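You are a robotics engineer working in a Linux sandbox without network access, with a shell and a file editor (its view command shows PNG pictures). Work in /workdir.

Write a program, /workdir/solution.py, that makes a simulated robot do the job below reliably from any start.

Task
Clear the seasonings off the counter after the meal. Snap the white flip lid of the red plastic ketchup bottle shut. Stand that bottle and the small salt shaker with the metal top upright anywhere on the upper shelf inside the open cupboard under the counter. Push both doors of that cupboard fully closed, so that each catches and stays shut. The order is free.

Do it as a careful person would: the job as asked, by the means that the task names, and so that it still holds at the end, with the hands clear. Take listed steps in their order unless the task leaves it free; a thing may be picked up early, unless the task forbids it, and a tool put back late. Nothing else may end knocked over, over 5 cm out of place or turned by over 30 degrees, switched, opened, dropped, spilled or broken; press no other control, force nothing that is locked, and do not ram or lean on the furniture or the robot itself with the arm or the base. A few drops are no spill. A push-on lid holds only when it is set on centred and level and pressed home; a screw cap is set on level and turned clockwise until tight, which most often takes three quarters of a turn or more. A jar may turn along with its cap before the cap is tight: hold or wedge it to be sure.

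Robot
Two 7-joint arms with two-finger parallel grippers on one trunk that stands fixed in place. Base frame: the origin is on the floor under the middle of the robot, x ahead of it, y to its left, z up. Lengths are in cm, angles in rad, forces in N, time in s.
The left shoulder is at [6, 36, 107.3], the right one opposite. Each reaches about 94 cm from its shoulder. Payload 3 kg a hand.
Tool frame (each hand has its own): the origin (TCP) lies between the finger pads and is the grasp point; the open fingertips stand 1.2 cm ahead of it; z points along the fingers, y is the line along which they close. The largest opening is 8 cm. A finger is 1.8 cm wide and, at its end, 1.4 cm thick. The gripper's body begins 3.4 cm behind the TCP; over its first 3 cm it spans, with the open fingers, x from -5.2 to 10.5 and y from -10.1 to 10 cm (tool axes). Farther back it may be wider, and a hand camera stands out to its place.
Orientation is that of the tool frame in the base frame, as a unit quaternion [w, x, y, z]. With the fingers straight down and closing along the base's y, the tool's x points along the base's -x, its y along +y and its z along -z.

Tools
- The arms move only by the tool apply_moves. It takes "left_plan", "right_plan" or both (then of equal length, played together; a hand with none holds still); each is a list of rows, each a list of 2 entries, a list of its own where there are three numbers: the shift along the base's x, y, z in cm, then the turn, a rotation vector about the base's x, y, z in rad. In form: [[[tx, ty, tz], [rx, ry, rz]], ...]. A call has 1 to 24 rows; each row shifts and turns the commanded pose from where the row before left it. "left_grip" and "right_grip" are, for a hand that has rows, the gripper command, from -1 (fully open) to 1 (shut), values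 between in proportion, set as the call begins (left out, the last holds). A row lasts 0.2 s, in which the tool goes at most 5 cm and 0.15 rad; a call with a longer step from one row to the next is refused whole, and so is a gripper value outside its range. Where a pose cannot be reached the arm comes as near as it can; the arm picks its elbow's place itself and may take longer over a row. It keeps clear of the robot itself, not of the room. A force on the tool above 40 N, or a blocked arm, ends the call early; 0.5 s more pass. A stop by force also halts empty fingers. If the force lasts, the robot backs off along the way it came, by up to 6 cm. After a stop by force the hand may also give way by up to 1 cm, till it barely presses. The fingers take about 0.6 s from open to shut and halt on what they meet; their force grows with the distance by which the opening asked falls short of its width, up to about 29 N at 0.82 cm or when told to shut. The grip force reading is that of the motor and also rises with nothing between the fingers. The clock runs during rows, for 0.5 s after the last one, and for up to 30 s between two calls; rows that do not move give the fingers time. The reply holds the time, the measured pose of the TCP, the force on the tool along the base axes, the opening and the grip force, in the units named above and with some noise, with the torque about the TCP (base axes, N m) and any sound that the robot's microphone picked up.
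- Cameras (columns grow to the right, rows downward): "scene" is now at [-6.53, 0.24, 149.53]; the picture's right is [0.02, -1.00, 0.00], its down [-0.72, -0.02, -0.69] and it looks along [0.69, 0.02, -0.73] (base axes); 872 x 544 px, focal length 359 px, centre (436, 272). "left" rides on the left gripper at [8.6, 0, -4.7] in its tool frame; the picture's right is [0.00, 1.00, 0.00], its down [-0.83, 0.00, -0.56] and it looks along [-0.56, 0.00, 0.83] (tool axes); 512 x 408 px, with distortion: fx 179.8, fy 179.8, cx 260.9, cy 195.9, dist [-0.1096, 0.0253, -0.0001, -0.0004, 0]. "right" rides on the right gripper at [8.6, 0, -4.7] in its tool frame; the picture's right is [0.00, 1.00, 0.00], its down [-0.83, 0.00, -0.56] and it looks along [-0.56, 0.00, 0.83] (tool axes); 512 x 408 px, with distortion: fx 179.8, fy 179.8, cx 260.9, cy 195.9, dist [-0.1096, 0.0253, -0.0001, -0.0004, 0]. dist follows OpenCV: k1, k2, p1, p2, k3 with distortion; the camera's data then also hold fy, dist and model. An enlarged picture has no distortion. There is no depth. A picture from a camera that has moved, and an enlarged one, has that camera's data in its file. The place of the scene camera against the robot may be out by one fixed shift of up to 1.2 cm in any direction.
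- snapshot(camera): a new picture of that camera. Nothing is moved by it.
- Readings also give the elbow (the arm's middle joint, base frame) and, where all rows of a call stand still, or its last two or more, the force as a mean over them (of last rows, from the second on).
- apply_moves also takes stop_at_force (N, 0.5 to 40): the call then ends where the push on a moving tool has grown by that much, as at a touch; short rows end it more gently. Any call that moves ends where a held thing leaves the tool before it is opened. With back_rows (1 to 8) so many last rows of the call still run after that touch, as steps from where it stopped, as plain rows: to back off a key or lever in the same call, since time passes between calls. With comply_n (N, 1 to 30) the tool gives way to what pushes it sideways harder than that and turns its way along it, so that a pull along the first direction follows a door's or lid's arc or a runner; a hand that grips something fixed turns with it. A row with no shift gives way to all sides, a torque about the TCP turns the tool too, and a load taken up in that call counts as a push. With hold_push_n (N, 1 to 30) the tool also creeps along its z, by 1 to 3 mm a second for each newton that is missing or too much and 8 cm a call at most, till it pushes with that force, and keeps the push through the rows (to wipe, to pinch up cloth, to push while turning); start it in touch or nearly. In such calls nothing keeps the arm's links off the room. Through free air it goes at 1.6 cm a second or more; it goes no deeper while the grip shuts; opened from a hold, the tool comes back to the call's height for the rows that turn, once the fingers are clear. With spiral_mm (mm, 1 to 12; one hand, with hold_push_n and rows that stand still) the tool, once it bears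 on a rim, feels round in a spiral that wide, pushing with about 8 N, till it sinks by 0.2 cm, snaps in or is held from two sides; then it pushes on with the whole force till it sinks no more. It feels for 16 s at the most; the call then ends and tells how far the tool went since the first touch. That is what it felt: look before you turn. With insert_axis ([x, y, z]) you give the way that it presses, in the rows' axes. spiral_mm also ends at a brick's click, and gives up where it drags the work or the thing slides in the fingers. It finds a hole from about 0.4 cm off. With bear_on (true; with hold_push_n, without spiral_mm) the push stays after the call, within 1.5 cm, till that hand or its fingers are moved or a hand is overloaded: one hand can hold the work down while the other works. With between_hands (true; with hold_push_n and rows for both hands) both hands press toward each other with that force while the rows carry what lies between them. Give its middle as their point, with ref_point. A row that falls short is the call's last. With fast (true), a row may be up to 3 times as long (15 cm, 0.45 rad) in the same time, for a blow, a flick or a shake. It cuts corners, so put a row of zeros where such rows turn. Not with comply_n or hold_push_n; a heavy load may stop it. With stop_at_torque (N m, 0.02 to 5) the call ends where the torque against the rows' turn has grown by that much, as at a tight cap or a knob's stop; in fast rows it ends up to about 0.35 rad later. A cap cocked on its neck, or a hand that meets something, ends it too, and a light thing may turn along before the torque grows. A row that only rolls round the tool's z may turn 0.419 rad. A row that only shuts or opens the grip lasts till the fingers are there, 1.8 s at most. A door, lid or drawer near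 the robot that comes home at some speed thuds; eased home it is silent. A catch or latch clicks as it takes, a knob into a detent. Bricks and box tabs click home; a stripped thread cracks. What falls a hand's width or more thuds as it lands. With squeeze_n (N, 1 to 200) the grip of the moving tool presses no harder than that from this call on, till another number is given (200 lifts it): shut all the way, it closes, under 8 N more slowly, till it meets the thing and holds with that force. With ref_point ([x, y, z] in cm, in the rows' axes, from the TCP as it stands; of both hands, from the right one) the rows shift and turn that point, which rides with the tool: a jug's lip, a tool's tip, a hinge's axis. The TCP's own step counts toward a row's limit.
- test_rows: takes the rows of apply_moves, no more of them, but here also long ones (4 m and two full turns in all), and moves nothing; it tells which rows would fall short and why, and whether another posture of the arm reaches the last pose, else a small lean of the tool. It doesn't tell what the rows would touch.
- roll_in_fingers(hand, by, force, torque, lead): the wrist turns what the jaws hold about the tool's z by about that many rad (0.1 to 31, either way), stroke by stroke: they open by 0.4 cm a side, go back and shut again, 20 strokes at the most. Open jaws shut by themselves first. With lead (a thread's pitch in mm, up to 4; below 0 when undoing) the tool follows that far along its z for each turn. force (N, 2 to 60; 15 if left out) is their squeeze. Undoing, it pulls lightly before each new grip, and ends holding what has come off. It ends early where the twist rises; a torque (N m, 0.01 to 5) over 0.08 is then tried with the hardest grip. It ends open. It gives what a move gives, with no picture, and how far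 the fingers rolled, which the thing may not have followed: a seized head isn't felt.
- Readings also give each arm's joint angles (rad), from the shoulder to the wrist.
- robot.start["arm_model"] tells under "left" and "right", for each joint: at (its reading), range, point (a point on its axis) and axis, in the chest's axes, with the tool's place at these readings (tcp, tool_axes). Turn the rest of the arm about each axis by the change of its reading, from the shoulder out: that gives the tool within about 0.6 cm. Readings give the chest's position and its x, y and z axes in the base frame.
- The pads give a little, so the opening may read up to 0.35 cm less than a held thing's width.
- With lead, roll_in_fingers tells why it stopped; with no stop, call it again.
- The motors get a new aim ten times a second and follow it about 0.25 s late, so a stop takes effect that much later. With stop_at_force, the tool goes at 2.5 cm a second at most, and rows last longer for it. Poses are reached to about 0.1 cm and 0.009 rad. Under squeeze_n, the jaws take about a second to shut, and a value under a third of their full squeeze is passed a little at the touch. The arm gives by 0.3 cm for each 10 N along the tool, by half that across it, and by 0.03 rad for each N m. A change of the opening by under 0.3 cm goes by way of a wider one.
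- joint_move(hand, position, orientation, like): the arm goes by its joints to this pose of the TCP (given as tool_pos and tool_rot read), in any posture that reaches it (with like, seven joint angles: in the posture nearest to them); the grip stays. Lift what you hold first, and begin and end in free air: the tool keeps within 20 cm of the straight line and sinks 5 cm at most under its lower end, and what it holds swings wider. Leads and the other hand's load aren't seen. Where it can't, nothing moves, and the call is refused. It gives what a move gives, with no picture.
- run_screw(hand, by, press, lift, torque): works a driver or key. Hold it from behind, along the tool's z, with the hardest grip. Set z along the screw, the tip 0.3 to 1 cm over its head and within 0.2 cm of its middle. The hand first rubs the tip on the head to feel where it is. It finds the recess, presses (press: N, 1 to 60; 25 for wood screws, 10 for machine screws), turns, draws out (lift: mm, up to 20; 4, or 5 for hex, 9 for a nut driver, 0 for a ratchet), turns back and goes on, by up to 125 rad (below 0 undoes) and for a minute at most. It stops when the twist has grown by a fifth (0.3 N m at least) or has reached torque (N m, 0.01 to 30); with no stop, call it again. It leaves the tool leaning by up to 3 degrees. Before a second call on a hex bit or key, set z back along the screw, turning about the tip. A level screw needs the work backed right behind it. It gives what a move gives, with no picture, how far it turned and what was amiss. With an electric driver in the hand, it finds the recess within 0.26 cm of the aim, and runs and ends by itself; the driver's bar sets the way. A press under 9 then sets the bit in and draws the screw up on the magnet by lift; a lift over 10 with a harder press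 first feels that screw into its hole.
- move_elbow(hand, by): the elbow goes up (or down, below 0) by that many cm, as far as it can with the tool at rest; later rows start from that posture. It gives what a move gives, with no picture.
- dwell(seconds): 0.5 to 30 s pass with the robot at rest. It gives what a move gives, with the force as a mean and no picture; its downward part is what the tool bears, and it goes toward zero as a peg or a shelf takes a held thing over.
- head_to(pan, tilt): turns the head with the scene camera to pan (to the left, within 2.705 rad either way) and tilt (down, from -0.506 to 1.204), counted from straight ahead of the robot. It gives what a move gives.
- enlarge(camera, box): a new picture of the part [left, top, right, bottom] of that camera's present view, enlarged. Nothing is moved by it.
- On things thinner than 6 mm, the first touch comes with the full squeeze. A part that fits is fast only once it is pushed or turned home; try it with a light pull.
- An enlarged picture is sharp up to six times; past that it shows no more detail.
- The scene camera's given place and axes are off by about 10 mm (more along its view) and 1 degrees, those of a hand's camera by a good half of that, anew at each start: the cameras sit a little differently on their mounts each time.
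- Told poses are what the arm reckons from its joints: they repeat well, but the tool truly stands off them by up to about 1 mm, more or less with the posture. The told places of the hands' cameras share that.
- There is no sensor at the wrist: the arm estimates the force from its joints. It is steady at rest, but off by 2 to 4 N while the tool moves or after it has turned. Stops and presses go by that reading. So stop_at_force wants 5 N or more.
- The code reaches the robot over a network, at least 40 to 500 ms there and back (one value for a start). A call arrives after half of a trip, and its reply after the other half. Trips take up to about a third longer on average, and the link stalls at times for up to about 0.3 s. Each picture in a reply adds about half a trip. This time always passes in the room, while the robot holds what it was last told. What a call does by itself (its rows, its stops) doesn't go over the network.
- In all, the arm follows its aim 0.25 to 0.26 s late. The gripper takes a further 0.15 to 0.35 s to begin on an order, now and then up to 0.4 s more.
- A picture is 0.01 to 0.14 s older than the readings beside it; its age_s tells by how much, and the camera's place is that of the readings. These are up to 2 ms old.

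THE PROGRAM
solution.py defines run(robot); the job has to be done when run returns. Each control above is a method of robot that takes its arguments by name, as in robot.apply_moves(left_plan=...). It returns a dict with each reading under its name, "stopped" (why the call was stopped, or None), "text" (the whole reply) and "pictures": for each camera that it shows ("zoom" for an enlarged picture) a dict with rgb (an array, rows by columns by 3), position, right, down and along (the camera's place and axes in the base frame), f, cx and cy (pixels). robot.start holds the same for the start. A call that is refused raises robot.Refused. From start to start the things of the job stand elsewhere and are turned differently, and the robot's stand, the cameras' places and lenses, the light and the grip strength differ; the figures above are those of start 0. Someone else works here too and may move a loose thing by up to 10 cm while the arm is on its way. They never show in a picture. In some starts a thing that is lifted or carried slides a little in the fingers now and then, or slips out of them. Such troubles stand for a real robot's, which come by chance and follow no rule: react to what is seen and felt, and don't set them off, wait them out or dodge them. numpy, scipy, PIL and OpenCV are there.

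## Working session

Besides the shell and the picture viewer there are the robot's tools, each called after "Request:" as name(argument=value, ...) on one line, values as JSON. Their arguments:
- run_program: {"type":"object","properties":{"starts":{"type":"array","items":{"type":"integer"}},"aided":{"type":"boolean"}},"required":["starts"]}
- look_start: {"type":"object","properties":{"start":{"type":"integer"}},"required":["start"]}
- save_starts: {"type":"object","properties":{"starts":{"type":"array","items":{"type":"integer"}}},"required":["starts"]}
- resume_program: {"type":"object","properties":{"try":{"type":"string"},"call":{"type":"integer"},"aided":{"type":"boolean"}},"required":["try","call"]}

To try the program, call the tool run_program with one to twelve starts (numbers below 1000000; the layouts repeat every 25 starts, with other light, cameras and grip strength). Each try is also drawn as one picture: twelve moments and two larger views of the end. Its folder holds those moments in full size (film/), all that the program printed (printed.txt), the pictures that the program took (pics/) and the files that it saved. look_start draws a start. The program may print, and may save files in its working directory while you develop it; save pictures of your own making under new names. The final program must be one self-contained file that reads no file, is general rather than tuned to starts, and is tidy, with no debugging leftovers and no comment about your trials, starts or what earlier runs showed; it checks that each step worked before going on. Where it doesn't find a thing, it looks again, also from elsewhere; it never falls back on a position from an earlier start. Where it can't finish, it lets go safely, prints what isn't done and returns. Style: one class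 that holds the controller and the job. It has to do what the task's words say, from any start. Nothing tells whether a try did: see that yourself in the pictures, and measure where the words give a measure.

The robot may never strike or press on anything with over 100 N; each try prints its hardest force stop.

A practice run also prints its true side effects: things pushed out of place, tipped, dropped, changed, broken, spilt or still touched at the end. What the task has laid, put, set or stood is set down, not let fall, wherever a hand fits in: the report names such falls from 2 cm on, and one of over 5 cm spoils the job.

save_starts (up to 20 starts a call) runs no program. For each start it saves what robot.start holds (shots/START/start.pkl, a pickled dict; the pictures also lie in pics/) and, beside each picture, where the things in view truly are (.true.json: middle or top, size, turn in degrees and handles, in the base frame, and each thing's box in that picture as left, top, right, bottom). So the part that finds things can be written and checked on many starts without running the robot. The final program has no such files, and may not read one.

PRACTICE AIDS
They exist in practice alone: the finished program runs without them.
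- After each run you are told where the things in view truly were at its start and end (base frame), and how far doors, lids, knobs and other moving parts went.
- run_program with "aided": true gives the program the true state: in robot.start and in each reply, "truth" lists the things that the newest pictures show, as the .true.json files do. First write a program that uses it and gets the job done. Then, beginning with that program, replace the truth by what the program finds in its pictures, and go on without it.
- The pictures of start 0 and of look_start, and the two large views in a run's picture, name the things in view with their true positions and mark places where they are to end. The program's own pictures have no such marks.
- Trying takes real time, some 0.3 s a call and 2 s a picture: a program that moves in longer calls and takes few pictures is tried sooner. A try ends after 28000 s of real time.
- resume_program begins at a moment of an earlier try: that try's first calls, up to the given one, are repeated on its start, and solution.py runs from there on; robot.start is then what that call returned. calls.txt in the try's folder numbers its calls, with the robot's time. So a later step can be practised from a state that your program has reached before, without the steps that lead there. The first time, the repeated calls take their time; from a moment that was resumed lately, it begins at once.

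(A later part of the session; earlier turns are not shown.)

```bash
cd /workdir; cat src/00_head.py src/10_arm.py src/20_kitchen.py
```

```text
"""Clears the seasonings off the counter: snaps the ketchup bottle's lid shut, stands the bottle and the salt shaker
on the cupboard's upper shelf and pushes both doors into their catches.

The cupboard, the things and whatever else is in the way are found in the cameras' pictures, and each move is planned
against them. The functions hold the geometry and the picture measures; the class Job holds the controller and the job.
Lengths are in cm, angles in rad.
"""
import itertools
import math
from collections import Counter
from contextlib import contextmanager, suppress
from functools import partial
from types import SimpleNamespace

import cv2
import numpy as np
from scipy import ndimage
from scipy.optimize import least_squares
from scipy.spatial.transform import Rotation

# ------------------------------------------------------------------ the robot
HANDS = ("left", "right")
OTHER = {"left": "right", "right": "left"}
SHOULDER = {"left": np.array([6.0, 36.0, 107.3]), "right": np.array([6.0, -36.0, 107.3])}
MIRROR = {"left": np.array([-1.0, 1, -1, 1, -1, 1, -1]), "right": np.ones(7)}
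LOW = np.array([-2.862, -1.727, -2.862, 0.105, -2.862, -0.575, -3.647])
HIGH = np.array([2.862, 1.727, 2.862, 3.036, 2.862, 3.124, 2.076])
LINKS = np.array([[0, 0, 0], [0, 0, 0], [0, 0, 31.6], [8.25, 0, 0], [-8.25, 0, 38.4], [0, 0, 0],
                  [-8.8, 0, 10.7], [0, 0, 10.0]])
STRAIGHT = math.atan2(8.25, 31.6) + math.atan2(8.25, 38.4)      # elbow angle of the stretched arm
LIMIT_GAP, ELBOW_GAP = 0.08, 0.16                               # kept from the stops and from STRAIGHT
CAMERA_AT = np.array([8.6, 0.0, -4.7])
CAMERA_AXES = np.array([[0, 1, 0], [-0.828, 0, -0.5607], [-0.5607, 0, 0.828]]).T
PADS = np.array([[-5.08, 4.84, 10.16], [5.08, 4.84, 10.16]])           # the open fingers' pads in the camera's axes
UP = np.array([0.0, 0.0, 1.0])
CORNERS = np.array(list(itertools.product((-1, 1), repeat=3))) / 1.3
SWING = np.array([75, 75, 45, 55, 25, 28, 11.0])                # cm that the hand may go per rad of each joint
FAR = 8.0                                                       # distances beyond this are all the same
ROOMY, TIGHT = 4.0, 1.0                                         # clearance that is ample, and the least allowed

# Balls that cover the right arm (the left is its mirror image): link, x, y, z, radius.
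ARM_BALLS = np.array([
    (0, 0, -3, 0, 6.6), (0, 0, -7.5, 0, 5.8), (0, 0, -1, -9, 6.2), (0, 0, 0, -16, 6.5), (0, 0, 0, -26, 9),
    (1, 0, 3, 0, 6.6), (1, 0, 7.5, 0, 5.8), (1, 0, 3, 7, 6.2), (1, 0, 0.5, 13, 6), (1, 0, 0, 19, 6),
    (2, 1, 0.5, -8, 6), (2, 4.5, 2.5, -3.5, 6), (2, 8.25, 3, 0, 5.9), (2, 8.25, 6, 0, 5.4),
    (3, 0, -3, 0, 5.9), (3, 0, -6, 0, 5.4), (3, -4.5, -2.5, 4.5, 6), (3, -8.25, 0, 10, 6),
    (4, 0, 0, -23.5, 5.9), (4, 0, 2, -19, 5.2), (4, 0, 5.5, -15, 4.2), (4, 0, 7.7, -10.5, 3.8),
    (4, 0, 8.3, -5.5, 4.2), (4, 0, 8, 0, 5.1), (4, 0, 3.5, 0, 5.1),
    (5, 0, -0.5, 0, 5.1), (5, -4.4, 0, -1, 5), (5, -8.8, 0, -3.8, 4.9), (5, -8.8, 0, 1.5, 4.8),
    (6, 0, 0, -3.9, 5)])
TRUNK_END, FOREARM, WRIST = 10, 18, 23                          # where these parts begin in ARM_BALLS
# Balls that cover the gripper's body and camera, in the tool frame: x, y, z, radius.
HAND_BALLS = np.array([(0, y, z, 2.2) for y in (-8.1, -4.9, -1.6, 1.6, 4.9, 8.1) for z in (-5.4, -8.6)]
                      + [(-4, 0, -5.4, 1.9), (-4, 0, -7.3, 1.9), (9.1, 0, -6.5, 2), (5.5, 0, -7.9, 1.3),
                         (0, 7.2, -12.3, 2.5), (0, -7.2, -12.3, 2.5)])


def finger_balls(gap):
    return np.array([(0, side * (gap / 2 + y), z, r) for side in (-1, 1)
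                     for y, z, r in ((0.7, 0.25, 1.0), (1.4, -2.0, 1.25))])


def finger_outline(gap):
    """Balls that cover all that the hand's camera sees of the fingers."""
    return np.array([(0, side * (gap / 2 + y), z, r) for side in (-1, 1)
                     for y, z, r in ((0.6, 0.4, 1.45), (0.9, -0.7, 1.5), (1.5, -1.8, 1.55), (1.3, -2.9, 1.7))])


def turn(angle, i, j):
    """Rotation matrices that turn axis i toward axis j."""
    angle = np.asarray(angle, float)
    m = np.zeros(angle.shape + (3, 3))
    m[..., 3 - i - j, 3 - i - j] = 1
    m[..., i, i] = m[..., j, j] = np.cos(angle)
    m[..., j, i] = np.sin(angle)
    m[..., i, j] = -m[..., j, i]
    return m


def rot_y(angle):
    return turn(angle, 2, 0)


def rot_z(angle):
    return turn(angle, 0, 1)


def unit(v):
    return v / np.linalg.norm(v, axis=-1, keepdims=True)


def wrap(angle):
    return (angle + np.pi) % (2 * np.pi) - np.pi


def heading(angle):
    return np.stack([np.cos(angle), np.sin(angle), np.zeros_like(angle)], -1)


def bearing(v):
    return np.arctan2(v[..., 1], v[..., 0])


def grid(*axes):
    """All combinations of the given values, one flat array for each."""
    return [a.ravel() for a in np.meshgrid(*axes, indexing="ij")]


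def tool_axes(azimuth, pitch, roll):
    """Fingers toward azimuth and down by pitch; roll 0 has the camera below, pi above."""
    return rot_z(azimuth) @ rot_y(np.pi / 2 + pitch) @ rot_z(roll)


def link_frames(hand, q):
    """Origins and axes of the seven links and the tool, for rows of joint angles."""
    q = np.atleast_2d(q) * MIRROR[hand]
    origin, axes = np.tile(SHOULDER[hand], (len(q), 1)), np.tile(np.eye(3), (len(q), 1, 1))
    origins, frames = [], []
    for j, link in enumerate(LINKS):
        origin = origin + axes @ link
        if j < 7:
            axes = axes @ (rot_y(q[:, j]) if j % 2 else rot_z(q[:, j]))
        origins.append(origin)
        frames.append(axes)
    return np.stack(origins, 1), np.stack(frames, 1)


def tool_poses(hand, q):
    origins, frames = link_frames(hand, q)
    return origins[:, 7], frames[:, 7]


def within_limits(q):
    inside = np.all((q >= LOW + LIMIT_GAP) & (q <= HIGH - LIMIT_GAP), -1)
    return inside & (q[..., 3] >= STRAIGHT + ELBOW_GAP)


def postures(hand, pos, axes, samples=32):
    """Joint angles that reach the tool poses, and the index of the pose that each one reaches."""
    pose = np.repeat(np.arange(len(pos)), samples)
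    q7 = np.tile(np.linspace(LOW[6] + 0.15, HIGH[6] - 0.15, samples), len(pos)) * MIRROR[hand][6]
    link6 = axes[pose] @ rot_z(-q7)
    back = SHOULDER[hand] - (pos[pose] - 20.7 * link6[:, :, 2] + 8.8 * link6[:, :, 0])
    upper, lower = np.linalg.norm(LINKS[2] + LINKS[3]), np.linalg.norm(LINKS[4])
    bend = ((back ** 2).sum(1) - upper ** 2 - lower ** 2) / (2 * upper * lower)
    near = np.abs(bend) < 1
    pose, q7, link6, back = pose[near], q7[near], link6[near], back[near]
    q4 = np.arccos(bend[near]) + STRAIGHT
    in4 = -LINKS[4] - rot_y(-q4) @ (LINKS[2] + LINKS[3])
    in6 = np.einsum("nji,nj->ni", link6, back)
    sine = -in6[:, 1] / in4[:, 0]
    first = np.arcsin(np.clip(sine, -1, 1))
    middle, found, reached = (LOW + HIGH) / 2, [], []
    for q5 in (first, np.pi - first):
        q6 = np.arctan2(in4[:, 0] * np.cos(q5), in4[:, 2]) - np.arctan2(in6[:, 0], in6[:, 2])
        link3 = link6 @ rot_y(-q6) @ rot_z(-q5) @ rot_y(-q4)
        for s in (1, -1):
            q1 = np.arctan2(s * link3[:, 1, 2], s * link3[:, 0, 2])
            q2 = s * np.arccos(np.clip(link3[:, 2, 2], -1, 1))
            q3 = np.arctan2(s * link3[:, 2, 1], -s * link3[:, 2, 0])
            q = wrap(np.stack([q1, q2, q3, q4, q5, q6, q7], 1) * MIRROR[hand] - middle) + middle
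            good = (np.abs(sine) < 1) & within_limits(q) & (np.abs(q[:, 2]) < 2.2)
            found.append(q[good])
            reached.append(pose[good])
    return np.vstack(found), np.concatenate(reached)


def jacobian(hand, origins, frames):
    axis = np.stack([frames[:, j, :, 1 if j % 2 else 2] for j in range(7)], 1) * MIRROR[hand][:, None]
    return np.concatenate([np.cross(axis, origins[:, 7:] - origins[:, :7]), axis], 2).transpose(0, 2, 1)


def converge(hand, q, pos, axes):
    """The joint angles nearest to the rows of q that reach the poses, and which of them do."""
    weight = np.array([1, 1, 1, 30, 30, 30.0])
    for _ in range(6):
        origins, frames = link_frames(hand, q)
        twist = Rotation.from_matrix(axes @ frames[:, 7].transpose(0, 2, 1)).as_rotvec()
        error = np.hstack([pos - origins[:, 7], twist]) * weight
        if np.abs(error).max() < 0.01:
            break
        jac = jacobian(hand, origins, frames) * weight[:, None]
        step = jac.transpose(0, 2, 1) @ np.linalg.solve(jac @ jac.transpose(0, 2, 1) + 0.05 * np.eye(6),
                                                        error[..., None])
        q = q + np.clip(step[..., 0], -0.25, 0.25)
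    return q, (np.abs(error).max(1) < 0.1) & within_limits(q)


def upright(hand, q, up):
    """The posture near q in which the tool-frame direction up points upward."""
    for _ in range(8):
        origins, frames = link_frames(hand, q)
        now = frames[0, 7] @ up
        if now[2] > 0.9999:
            break
        jac = np.cross(jacobian(hand, origins, frames)[0, 3:].T, now).T
        q = q + np.clip(jac.T @ np.linalg.solve(jac @ jac.T + 1e-3 * np.eye(3), UP - now), -0.4, 0.4)
    return q


def arm_balls(hand, q, tool_balls):
    """Centres (postures by balls by 3) and radii of the balls of the arm and of those on its tool."""
    origins, frames = link_frames(hand, q)
    link = ARM_BALLS[:, 0].astype(int)
    local = ARM_BALLS[:, 1:4] * [1, MIRROR[hand][0], 1]
    arm = origins[:, link] + np.einsum("nbij,bj->nbi", frames[:, link], local)
    tool = origins[:, 7:] + tool_balls[:, :3] @ frames[:, 7].transpose(0, 2, 1)
    return np.concatenate([arm, tool], 1).astype(np.float32), np.r_[ARM_BALLS[:, 4], tool_balls[:, 3]]


def block(frame, xs, ys, zs, pad=0.0):
    """An obstacle (centre, half sizes, yaw, padding) from its spans in a frame (x, y, yaw)."""
    centre = rot_z(frame[2]) @ [np.mean(xs), np.mean(ys), np.mean(zs)] + [frame[0], frame[1], 0]
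    return [*centre, np.ptp(xs) / 2, np.ptp(ys) / 2, np.ptp(zs) / 2, frame[2], pad]


OWN_BLOCKS = [block((0, 0, 0), *spans) for spans in (
    ((-20, 16.9), (-49, 49), (70, 74)), ((-8, 8), (-8, 8), (0, 70)),
    ((-18, -12), (-3, 3), (74, 145)), ((-22, -3), (-9, 9), (142, 162)))]
ARM_BASE = {hand: block((*SHOULDER[hand][:2], 0), (-2, 0), (0, 0), (74, 112), 13.5) for hand in HANDS}


def distance_to(blocks, centres, radii):
    """The least distance, FAR at most, between the blocks and each row of balls.

    A block may also be a function that gives the distances of points."""
    least, radii = np.full(len(centres), FAR, np.float32), np.asarray(radii, np.float32)
    for distances in filter(callable, blocks):
        least = np.minimum(least, (distances(centres) - radii).min(1))
    blocks = np.array([b for b in blocks if not callable(b)], np.float32).reshape(-1, 8)

    def gaps(b, points):
        x, y = points[..., 0] - b[..., 0], points[..., 1] - b[..., 1]
        cos, sin = np.cos(b[..., 6]), np.sin(b[..., 6])
        u, v = np.abs(cos * x + sin * y) - b[..., 3], np.abs(cos * y - sin * x) - b[..., 4]
        w = np.abs(points[..., 2] - b[..., 2]) - b[..., 5]
        outside = np.sqrt(np.maximum(u, 0) ** 2 + np.maximum(v, 0) ** 2 + np.maximum(w, 0) ** 2)
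        return outside + np.minimum(np.maximum(np.maximum(u, v), w), 0) - b[..., 7]

    for start in range(0, len(centres), 256):
        part = centres[start:start + 256]
        middle = (part.max(0) + part.min(0)) / 2
        spread = np.linalg.norm(part - middle, axis=2).max(0) + radii
        near, ball = np.nonzero(gaps(blocks[:, None], middle) - spread < FAR)
        if len(near):
            some = least[start:start + 256]
            np.minimum(some, (gaps(blocks[near], part[:, ball]) - radii[ball]).min(1), out=some)
    return least


def self_distance(centres, radii):
    """The least distance of the wrist and tool from the same arm's lower links and forearm."""
    def between(a, b):
        apart = np.linalg.norm(centres[:, a, None] - centres[:, None, b], axis=3)
        return (apart - radii[a, None] - radii[None, b]).min((1, 2))

    tool = slice(len(ARM_BALLS), None)
    return np.minimum(between(slice(WRIST, None), slice(0, TRUNK_END)), between(tool, slice(FOREARM, WRIST)) + 2)


def clearance(hand, q, blocks, tool_balls):
    """How far the arm stays from the blocks, from itself and from the other arm's base in each posture."""
    q, blocks = np.atleast_2d(q), [*blocks, ARM_BASE[OTHER[hand]]]
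    result = np.zeros(len(q))
    for start in range(0, len(q), 1024):
        centres, radii = arm_balls(hand, q[start:start + 1024], tool_balls)
        result[start:start + 1024] = np.minimum(distance_to(blocks, centres[:, 5:], radii[5:]),
                                                self_distance(centres, radii))
    return result


def tool_clearance(pos, axes, blocks, tool_balls):
    """How far the balls on the tool stay from the blocks in each pose."""
    centres = pos[:, None] + tool_balls[:, :3] @ axes.transpose(0, 2, 1)
    return distance_to(blocks, centres.astype(np.float32), tool_balls[:, 3])


def find_route(hand, start, goal, blocks, tool_balls, rng, up=None, margin=3.5, effort=700):
    """Postures from start to goal between which the joints may run straight (RRT-Connect), or None.

    With up, that tool-frame direction is kept pointing upward."""
    ends = np.array([start, goal])
    at_ends = clearance(hand, ends, blocks, tool_balls) - 0.2

    def passable(a, b):
        q = np.linspace(a, b, int(np.abs(b - a) @ SWING / 2.5) + 2)
        away = np.linalg.norm(q[:, None] - ends, axis=2)
        needed = np.minimum(margin, (at_ends + 6 * np.maximum(away - 0.15, 0)).min(1))
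        if up is not None:
            lean = np.arccos(np.clip(tool_poses(hand, q)[1][:, 2] @ up, -1, 1))
            if lean.max() > 0.12 + lean[[0, -1]].max():
                return False
        return bool(np.all(clearance(hand, q, blocks, tool_balls) >= needed))

    def grow(tree, target):
        nodes, parents = tree
        i = int(np.argmin(((np.array(nodes) - target) ** 2).sum(1)))
        for _ in range(12):
            left = np.linalg.norm(target - nodes[i])
            q = target if left < 0.4 else nodes[i] + (target - nodes[i]) * 0.4 / left
            if up is not None and left >= 0.4:
                q = upright(hand, q, up)
            if np.linalg.norm(target - q) > left - 0.05 and q is not target:
                break
            if not (q is target or within_limits(q)) or not passable(nodes[i], q):
                break
            nodes.append(q)
            parents.append(i)
            i = len(nodes) - 1
            if q is target:
                return i, True
        return i, False

    def trace(tree, i):
        return [] if i < 0 else trace(tree, tree[1][i]) + [tree[0][i]]

    if passable(start, goal):
        return [start, goal]
    trees = ([start], [-1]), ([goal], [-1])
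    for n in range(effort):
        mine, other = trees[n % 2], trees[1 - n % 2]
        centre = mine[0][rng.integers(len(mine[0]))] if n % 4 < 2 else start + rng.random() * (goal - start)
        target = np.clip(centre + rng.normal(0, 0.25 + 0.6 * rng.random(), 7), LOW + 0.15, HIGH - 0.15)
        i, _ = grow(mine, target if up is None else np.clip(upright(hand, target, up), LOW + 0.15, HIGH - 0.15))
        j, met = grow(other, mine[0][i])
        if met:
            route = trace(mine, i) + trace(other, j)[-2::-1]
            route = route[::-1] if n % 2 else route
            break
    else:
        return None
    for _ in range(40):                                         # cut corners
        i, j = np.sort(rng.integers(len(route) - 1, size=2))
        a, b = (route[k] + rng.random() * (route[k + 1] - route[k]) for k in (i, j))
        if i < j and passable(a, b):
            route = route[:i + 1] + [a, b] + route[j + 1:]
    kept = [0]
    while kept[-1] < len(route) - 1:
        i = kept[-1]
        kept.append(next(j for j in range(len(route) - 1, i, -1) if j == i + 1 or passable(route[i], route[j])))
    return [route[i] for i in kept]


def strain(q):
    """How near the postures are to a joint's stop or to the stretched arm, from 0 (far) to 1."""
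    spare = np.minimum(np.minimum(q - LOW, HIGH - q).min(-1) / 0.4, (q[..., 3] - STRAIGHT) / 0.5)
    return 1 - np.minimum(spare, 1)


def strokes(hand, plan, least, keep=400, start=None):
    """Ways to lead the tool through the poses of a plan's candidates, best first; with start, from that posture.

    The plan holds pos and axes (candidates by steps), the blocks and the tool's balls for each step (scenes),
    the step that is hardest to reach (key) and a bonus for each candidate."""
    pos, scenes, key = plan.pos, plan.scenes, plan.key
    axes = np.broadcast_to(plan.axes, pos.shape + (3,))
    index = np.flatnonzero((np.linalg.norm(pos - SHOULDER[hand], axis=2).max(1) < 94.5) & (plan.bonus > -FAR))
    room = np.full(len(pos), ROOMY)
    for step, scene in enumerate(scenes):
        room[index] = np.minimum(room[index], tool_clearance(pos[index, step], axes[index, step], *scene))
        index = index[room[index] > least]
    if start is None:
        q, reached = postures(hand, pos[index, key], axes[index, key], 20)
        index = index[reached]
    else:
        q = np.tile(start, (len(index), 1))
    room = np.minimum(room[index], clearance(hand, q, *scenes[key]))
    order = np.argsort(-(room - strain(q) + plan.bonus[index]))
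    order = order[room[order] > least]
    seen, rank = {}, np.zeros(len(order))
    for n, i in enumerate(index[order]):
        rank[n] = seen[i] = seen.get(i, -1) + 1
    order = order[np.argsort(np.arange(len(order)) * (1 + rank), kind="stable")[:keep]]
    index, room, way = index[order], room[order], np.repeat(q[order, None], len(scenes), 1)
    for step in [*range(key + 1, len(scenes)), *range(key - 1, -1, -1)]:
        if len(index):
            before = way[:, step + (1 if step < key else -1)]
            q, good = converge(hand, before, pos[index, step], axes[index, step])
            way[:, step], room = q, np.minimum(room, clearance(hand, q, *scenes[step]))
            good &= (np.abs(q - before).max(1) < 0.7) & (room > least)
            index, room, way = index[good], room[good], way[good]
    merit = room - strain(way).max(1) + plan.bonus[index]
    order = np.argsort(-merit)
    index = index[order]
    return SimpleNamespace(index=index, pos=pos[index], axes=axes[index], q=way[order], room=room[order],
                           merit=merit[order])


def search(hand, make_plan, low, high, rng, count=2500, draws=4):
    """The best strokes among the plans made from random choices between low and high, refined round the best."""
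    for _ in range(draws):
        ways = refine(hand, make_plan, low, high, rng, count)
        if len(ways.q):
            break
    return ways


def refine(hand, make_plan, low, high, rng, count):
    choices, kept = rng.uniform(low, high, (count, len(low))), []
    for least, spread in ((-2.0, 0.07), (-0.5, 0.03), (TIGHT, 0.0)):
        ways = strokes(hand, make_plan(*choices.T), least)
        ways.choice = choices[ways.index]
        kept.append(picked(ways, ways.room > TIGHT))
        if not len(ways.q) or np.sum(kept[-1].merit > ROOMY - 0.7) > 40:
            break
        choices = ways.choice[rng.integers(min(len(ways.q), 50), size=count // 4)]
        choices = np.clip(choices + spread * np.subtract(high, low) * rng.normal(size=choices.shape), low, high)
    return joined(kept)


def ease(plan):
    """A plan's merit, up to that of an easy one; the least of all if there is no plan."""
    return min(plan.merit, 2.8) if plan else -FAR


def joined(parts):
    ways = SimpleNamespace(**{key: np.concatenate([getattr(part, key) for part in parts]) for key in vars(parts[0])})
    return picked(ways, np.argsort(-ways.merit))


def picked(ways, which):
    return SimpleNamespace(**{key: values[which] for key, values in vars(ways).items()})


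# ------------------------------------------------------------------ the kitchen and the things
# Kitchen frame: on the floor midway between the cupboard's hinges, x into the cupboard, y to the left.
COUNTER, COUNTER_EDGE, SHELF, SHELF_EDGE, INSIDE = 91.4, -3.8, 52.3, 3.5, 43.7
HINGE, DOOR_WIDTH, DOOR_THICK, DOOR_FOOT, DOOR_TOP = 45.55, 45.4, 1.9, 15.0, 87.3
# For each surface: its front edge, its half width, and the height and overhang allowed for what lies on it.
SURFACES = {COUNTER: (COUNTER_EDGE, 90, 4.0, 0.0), SHELF: (SHELF_EDGE, 41, 10.0, 2.5)}
# The room over each surface in which a thing not yet found may be, and the room that the doors may take up.
ROOM_OVER = {COUNTER: ((-6, 80), (-200, 100), (COUNTER, COUNTER + 26)), SHELF: ((0, 80), (-45, 45), (SHELF, COUNTER))}
DOOR_ROOM = ((-50, 80), (-52, 52), (0, 90))
DOORS = {"left door": 1, "right door": -1}
FURNITURE = (((COUNTER_EDGE, 80), (-200, 100), (88.1, COUNTER)), ((2, 12), (-45, 45), (85.5, 88.1)),
             ((SHELF_EDGE, 80), (-45, 45), (0, SHELF)), ((2, 80), (INSIDE, 100), (0, 88)),
             ((2, 80), (-200, -INSIDE), (0, 88)), ((-4.5, 2), (-200, -50), (0, 88)),
             ((52, 80), (-200, 100), (COUNTER, 220)), ((35, 80), (-200, 100), (145, 220)),
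             ((-200, 80), (110, 130), (0, 220)))

# For each thing: where the pads take it, what they measure there, and balls (height, radius) that cover it.
THINGS = {
    "bottle": SimpleNamespace(height=20.6, radius=4.1, thickness=4.9, grip_at=18.6, gaps=(3.0, 4.8),
                              pitches=(-0.2, 0.75), least_fit=0.12,
                              balls=((4.1, 4.3), (8, 4.3), (12, 4.3), (16, 2.8))),
    "shaker": SimpleNamespace(height=8.8, radius=2.1, thickness=3.9, grip_at=6.6, gaps=(2.8, 4.6),
                              pitches=(0.25, 1.2), least_fit=0.06,
                              balls=((2, 2.3), (5, 2.3)))}
CAP_RADIUS, LID_PIVOT, LID_THICK, LID_OPEN = 2.05, 19.7, 0.9, math.radians(100)
PITCH_STEP = 0.06
SHUT, HOLDING, OPEN = 0.0, 1.5, 8.0                             # shut fingers wider than HOLDING hold something
LIFT = 2.0                                                      # how high a thing is carried over a surface
OPEN_HAND = np.vstack([HAND_BALLS, finger_balls(OPEN)])
SHUT_HAND = np.vstack([HAND_BALLS, finger_balls(SHUT)])
# Points round the shut fingers from their tips backward; the first four are the corners of the tips.
FINGER_POINTS = np.array([(0.9 * x, (1.4 + max(0.0, 0.4 - z) / 2) * y, z) for z in np.arange(1.2, -3, -0.3)
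                          for x, y in ((1, 1), (1, -1), (-1, 1), (-1, -1), (1, 0), (-1, 0), (0, 1), (0, -1))])


def placed(frame, points):
    """Points given in a frame (x, y, yaw), in the base frame."""
    return np.asarray(points, float) @ rot_z(frame[2]).T + [frame[0], frame[1], 0]


def within(frame, points):
    """Points given in the base frame, in a frame (x, y, yaw)."""
    return (np.asarray(points, float) - [frame[0], frame[1], 0]) @ rot_z(frame[2])


def door_frame(kitchen, side, angle):
    """The frame on a door's hinge whose x is the way that the door is pushed shut."""
    return (*placed(kitchen, [0, side * HINGE, 0])[:2], kitchen[2] - side * angle)


def door_blocks(kitchen, side, angle):
    frame = door_frame(kitchen, side, angle)
    return [block(frame, (0, DOOR_THICK), (0, -side * DOOR_WIDTH), (DOOR_FOOT, DOOR_TOP)),
            block(frame, (-4.6, 0), (-side * 41.3, -side * 43.9), (68, 82.5))]


def thing_poses(name, rows, level, lying):
    """Feet and axes of a thing for rows of its middle's x and y and its yaw."""
    kind, axes = THINGS[name], rot_z(rows[:, 2]) @ rot_y(np.pi / 2 * lying)
    middles = np.c_[rows[:, :2], np.full(len(rows), level + (kind.thickness if lying else kind.height) / 2)]
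    return middles - axes[:, :, 2] * kind.height / 2, axes


def make_thing(name, row, level, lying=False, lid_open=False):
    """A thing on a level. The yaw in its row is the bearing of the lid's hinge, or of its top if it lies."""
    (foot,), (axes,) = thing_poses(name, np.array([row], float), level, lying)
    return SimpleNamespace(name=name, row=np.array(row), yaw=row[2], foot=foot, axes=axes, level=level, lying=lying,
                           lid_open=lid_open, vouched=False)


def spine(thing):
    """Points along a thing's axis from its foot to its top."""
    return thing.foot + np.outer([0.15, 0.5, 1], thing.axes[:, 2] * THINGS[thing.name].height)


def thing_blocks(thing):
    """The obstacles that cover a thing."""
    kind, level = THINGS[thing.name], thing.level

    def post(radius, low, high):
        span = (-0.7 * radius, 0.7 * radius)
        return [block((*thing.row[:2], turned), span, span, (level + low, level + high - 0.2 * radius), 0.2 * radius)
                for turned in (0, np.pi / 4)]

    if thing.lying:
        return [block(thing.row, (-kind.height / 2, kind.height / 2), (-kind.radius, kind.radius),
                      (level, level + kind.thickness))]
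    if thing.name == "shaker":
        return post(2.1, 0, 6.5) + post(1.7, 6.5, 8.8)
    lid = block(thing.row, (2.2, 3.0), (-1.4, 1.4), (level + 20, level + 23.3), 0.6)
    body = block(thing.row, (-1, 1), (-2.6, 2.6), (level, level + 14), 1.5)
    return post(CAP_RADIUS, 15, 20.6) + [body] + [lid] * thing.lid_open


def loaded_hand(name, axes, slack=0.0):
    """The balls of a hand that holds the thing upright with these tool axes, or by some slack askew."""
    kind = THINGS[name]
    load = [(*(axes[2] * (height - kind.grip_at)), radius + slack * (1 - height / kind.grip_at))
            for height, radius in kind.balls]
    return np.vstack([HAND_BALLS, finger_balls(4.0), load])


def grip_style(pitch, flip):
    """A whole number for the way a hand holds a thing: its pitch in steps, and whether the camera is above."""
    return 2 * np.round(pitch / PITCH_STEP).astype(int) + (flip > 0.5)


def style_axes(azimuth, style):
    return tool_axes(azimuth, style // 2 * PITCH_STEP, style % 2 * np.pi)


def leading_point(axes, toward):
    """The place on the shut fingers' tips, from the TCP, that leads when they move in a direction."""
    corners = FINGER_POINTS[:4] @ axes.transpose(0, 2, 1)
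    ahead = corners @ toward
    weight = np.exp((ahead - ahead.max(1, keepdims=True)) / 0.3)
    point = (corners * weight[..., None]).sum(1) / weight.sum(1, keepdims=True)
    return point + np.outer(ahead.max(1) - point @ toward, toward)


def on_lid(bottle, angle, axes, off=0.0, reach=2.6):
    """TCP places at which the shut fingers stand off the back of the lid when it is open by angle."""
    back = heading(bottle.yaw)
    along, out = UP * math.sin(angle) - back * math.cos(angle), back * math.sin(angle) + UP * math.cos(angle)
    tcp = along * reach - leading_point(axes, -out)
    points = tcp[:, None] + FINGER_POINTS @ axes.transpose(0, 2, 1)
    beyond = np.hypot(points @ along - 2.0, points @ np.cross(along, out)) - CAP_RADIUS
    sunk = (-(points @ out) - 3 * np.maximum(beyond, 0)).max(1)
    return bottle.foot + back * 2.0 + UP * LID_PIVOT + tcp + np.outer(sunk + LID_THICK + off, out)


def on_door(kitchen, side, angle, radius, height, axes, inner, off=0.0):
    """TCP places at which the shut fingers stand off a door's outer or inner face."""
    frame = door_frame(kitchen, side, angle)
    sign = -1 if inner else 1
    toward = sign * heading(frame[2])
    spot = placed(frame, np.stack([np.full(len(radius), DOOR_THICK * inner), -side * radius, height], 1))
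    tcp = spot - leading_point(axes, toward)
    x, y, z = np.moveaxis(within(frame, tcp[:, None] + FINGER_POINTS @ axes.transpose(0, 2, 1)), 2, 0)
    beyond = np.maximum(np.maximum(-side * y - DOOR_WIDTH, z - DOOR_TOP), 0)
    return tcp - np.outer((sign * (x - DOOR_THICK * inner) - 3 * beyond).max(1) + off, toward)
```

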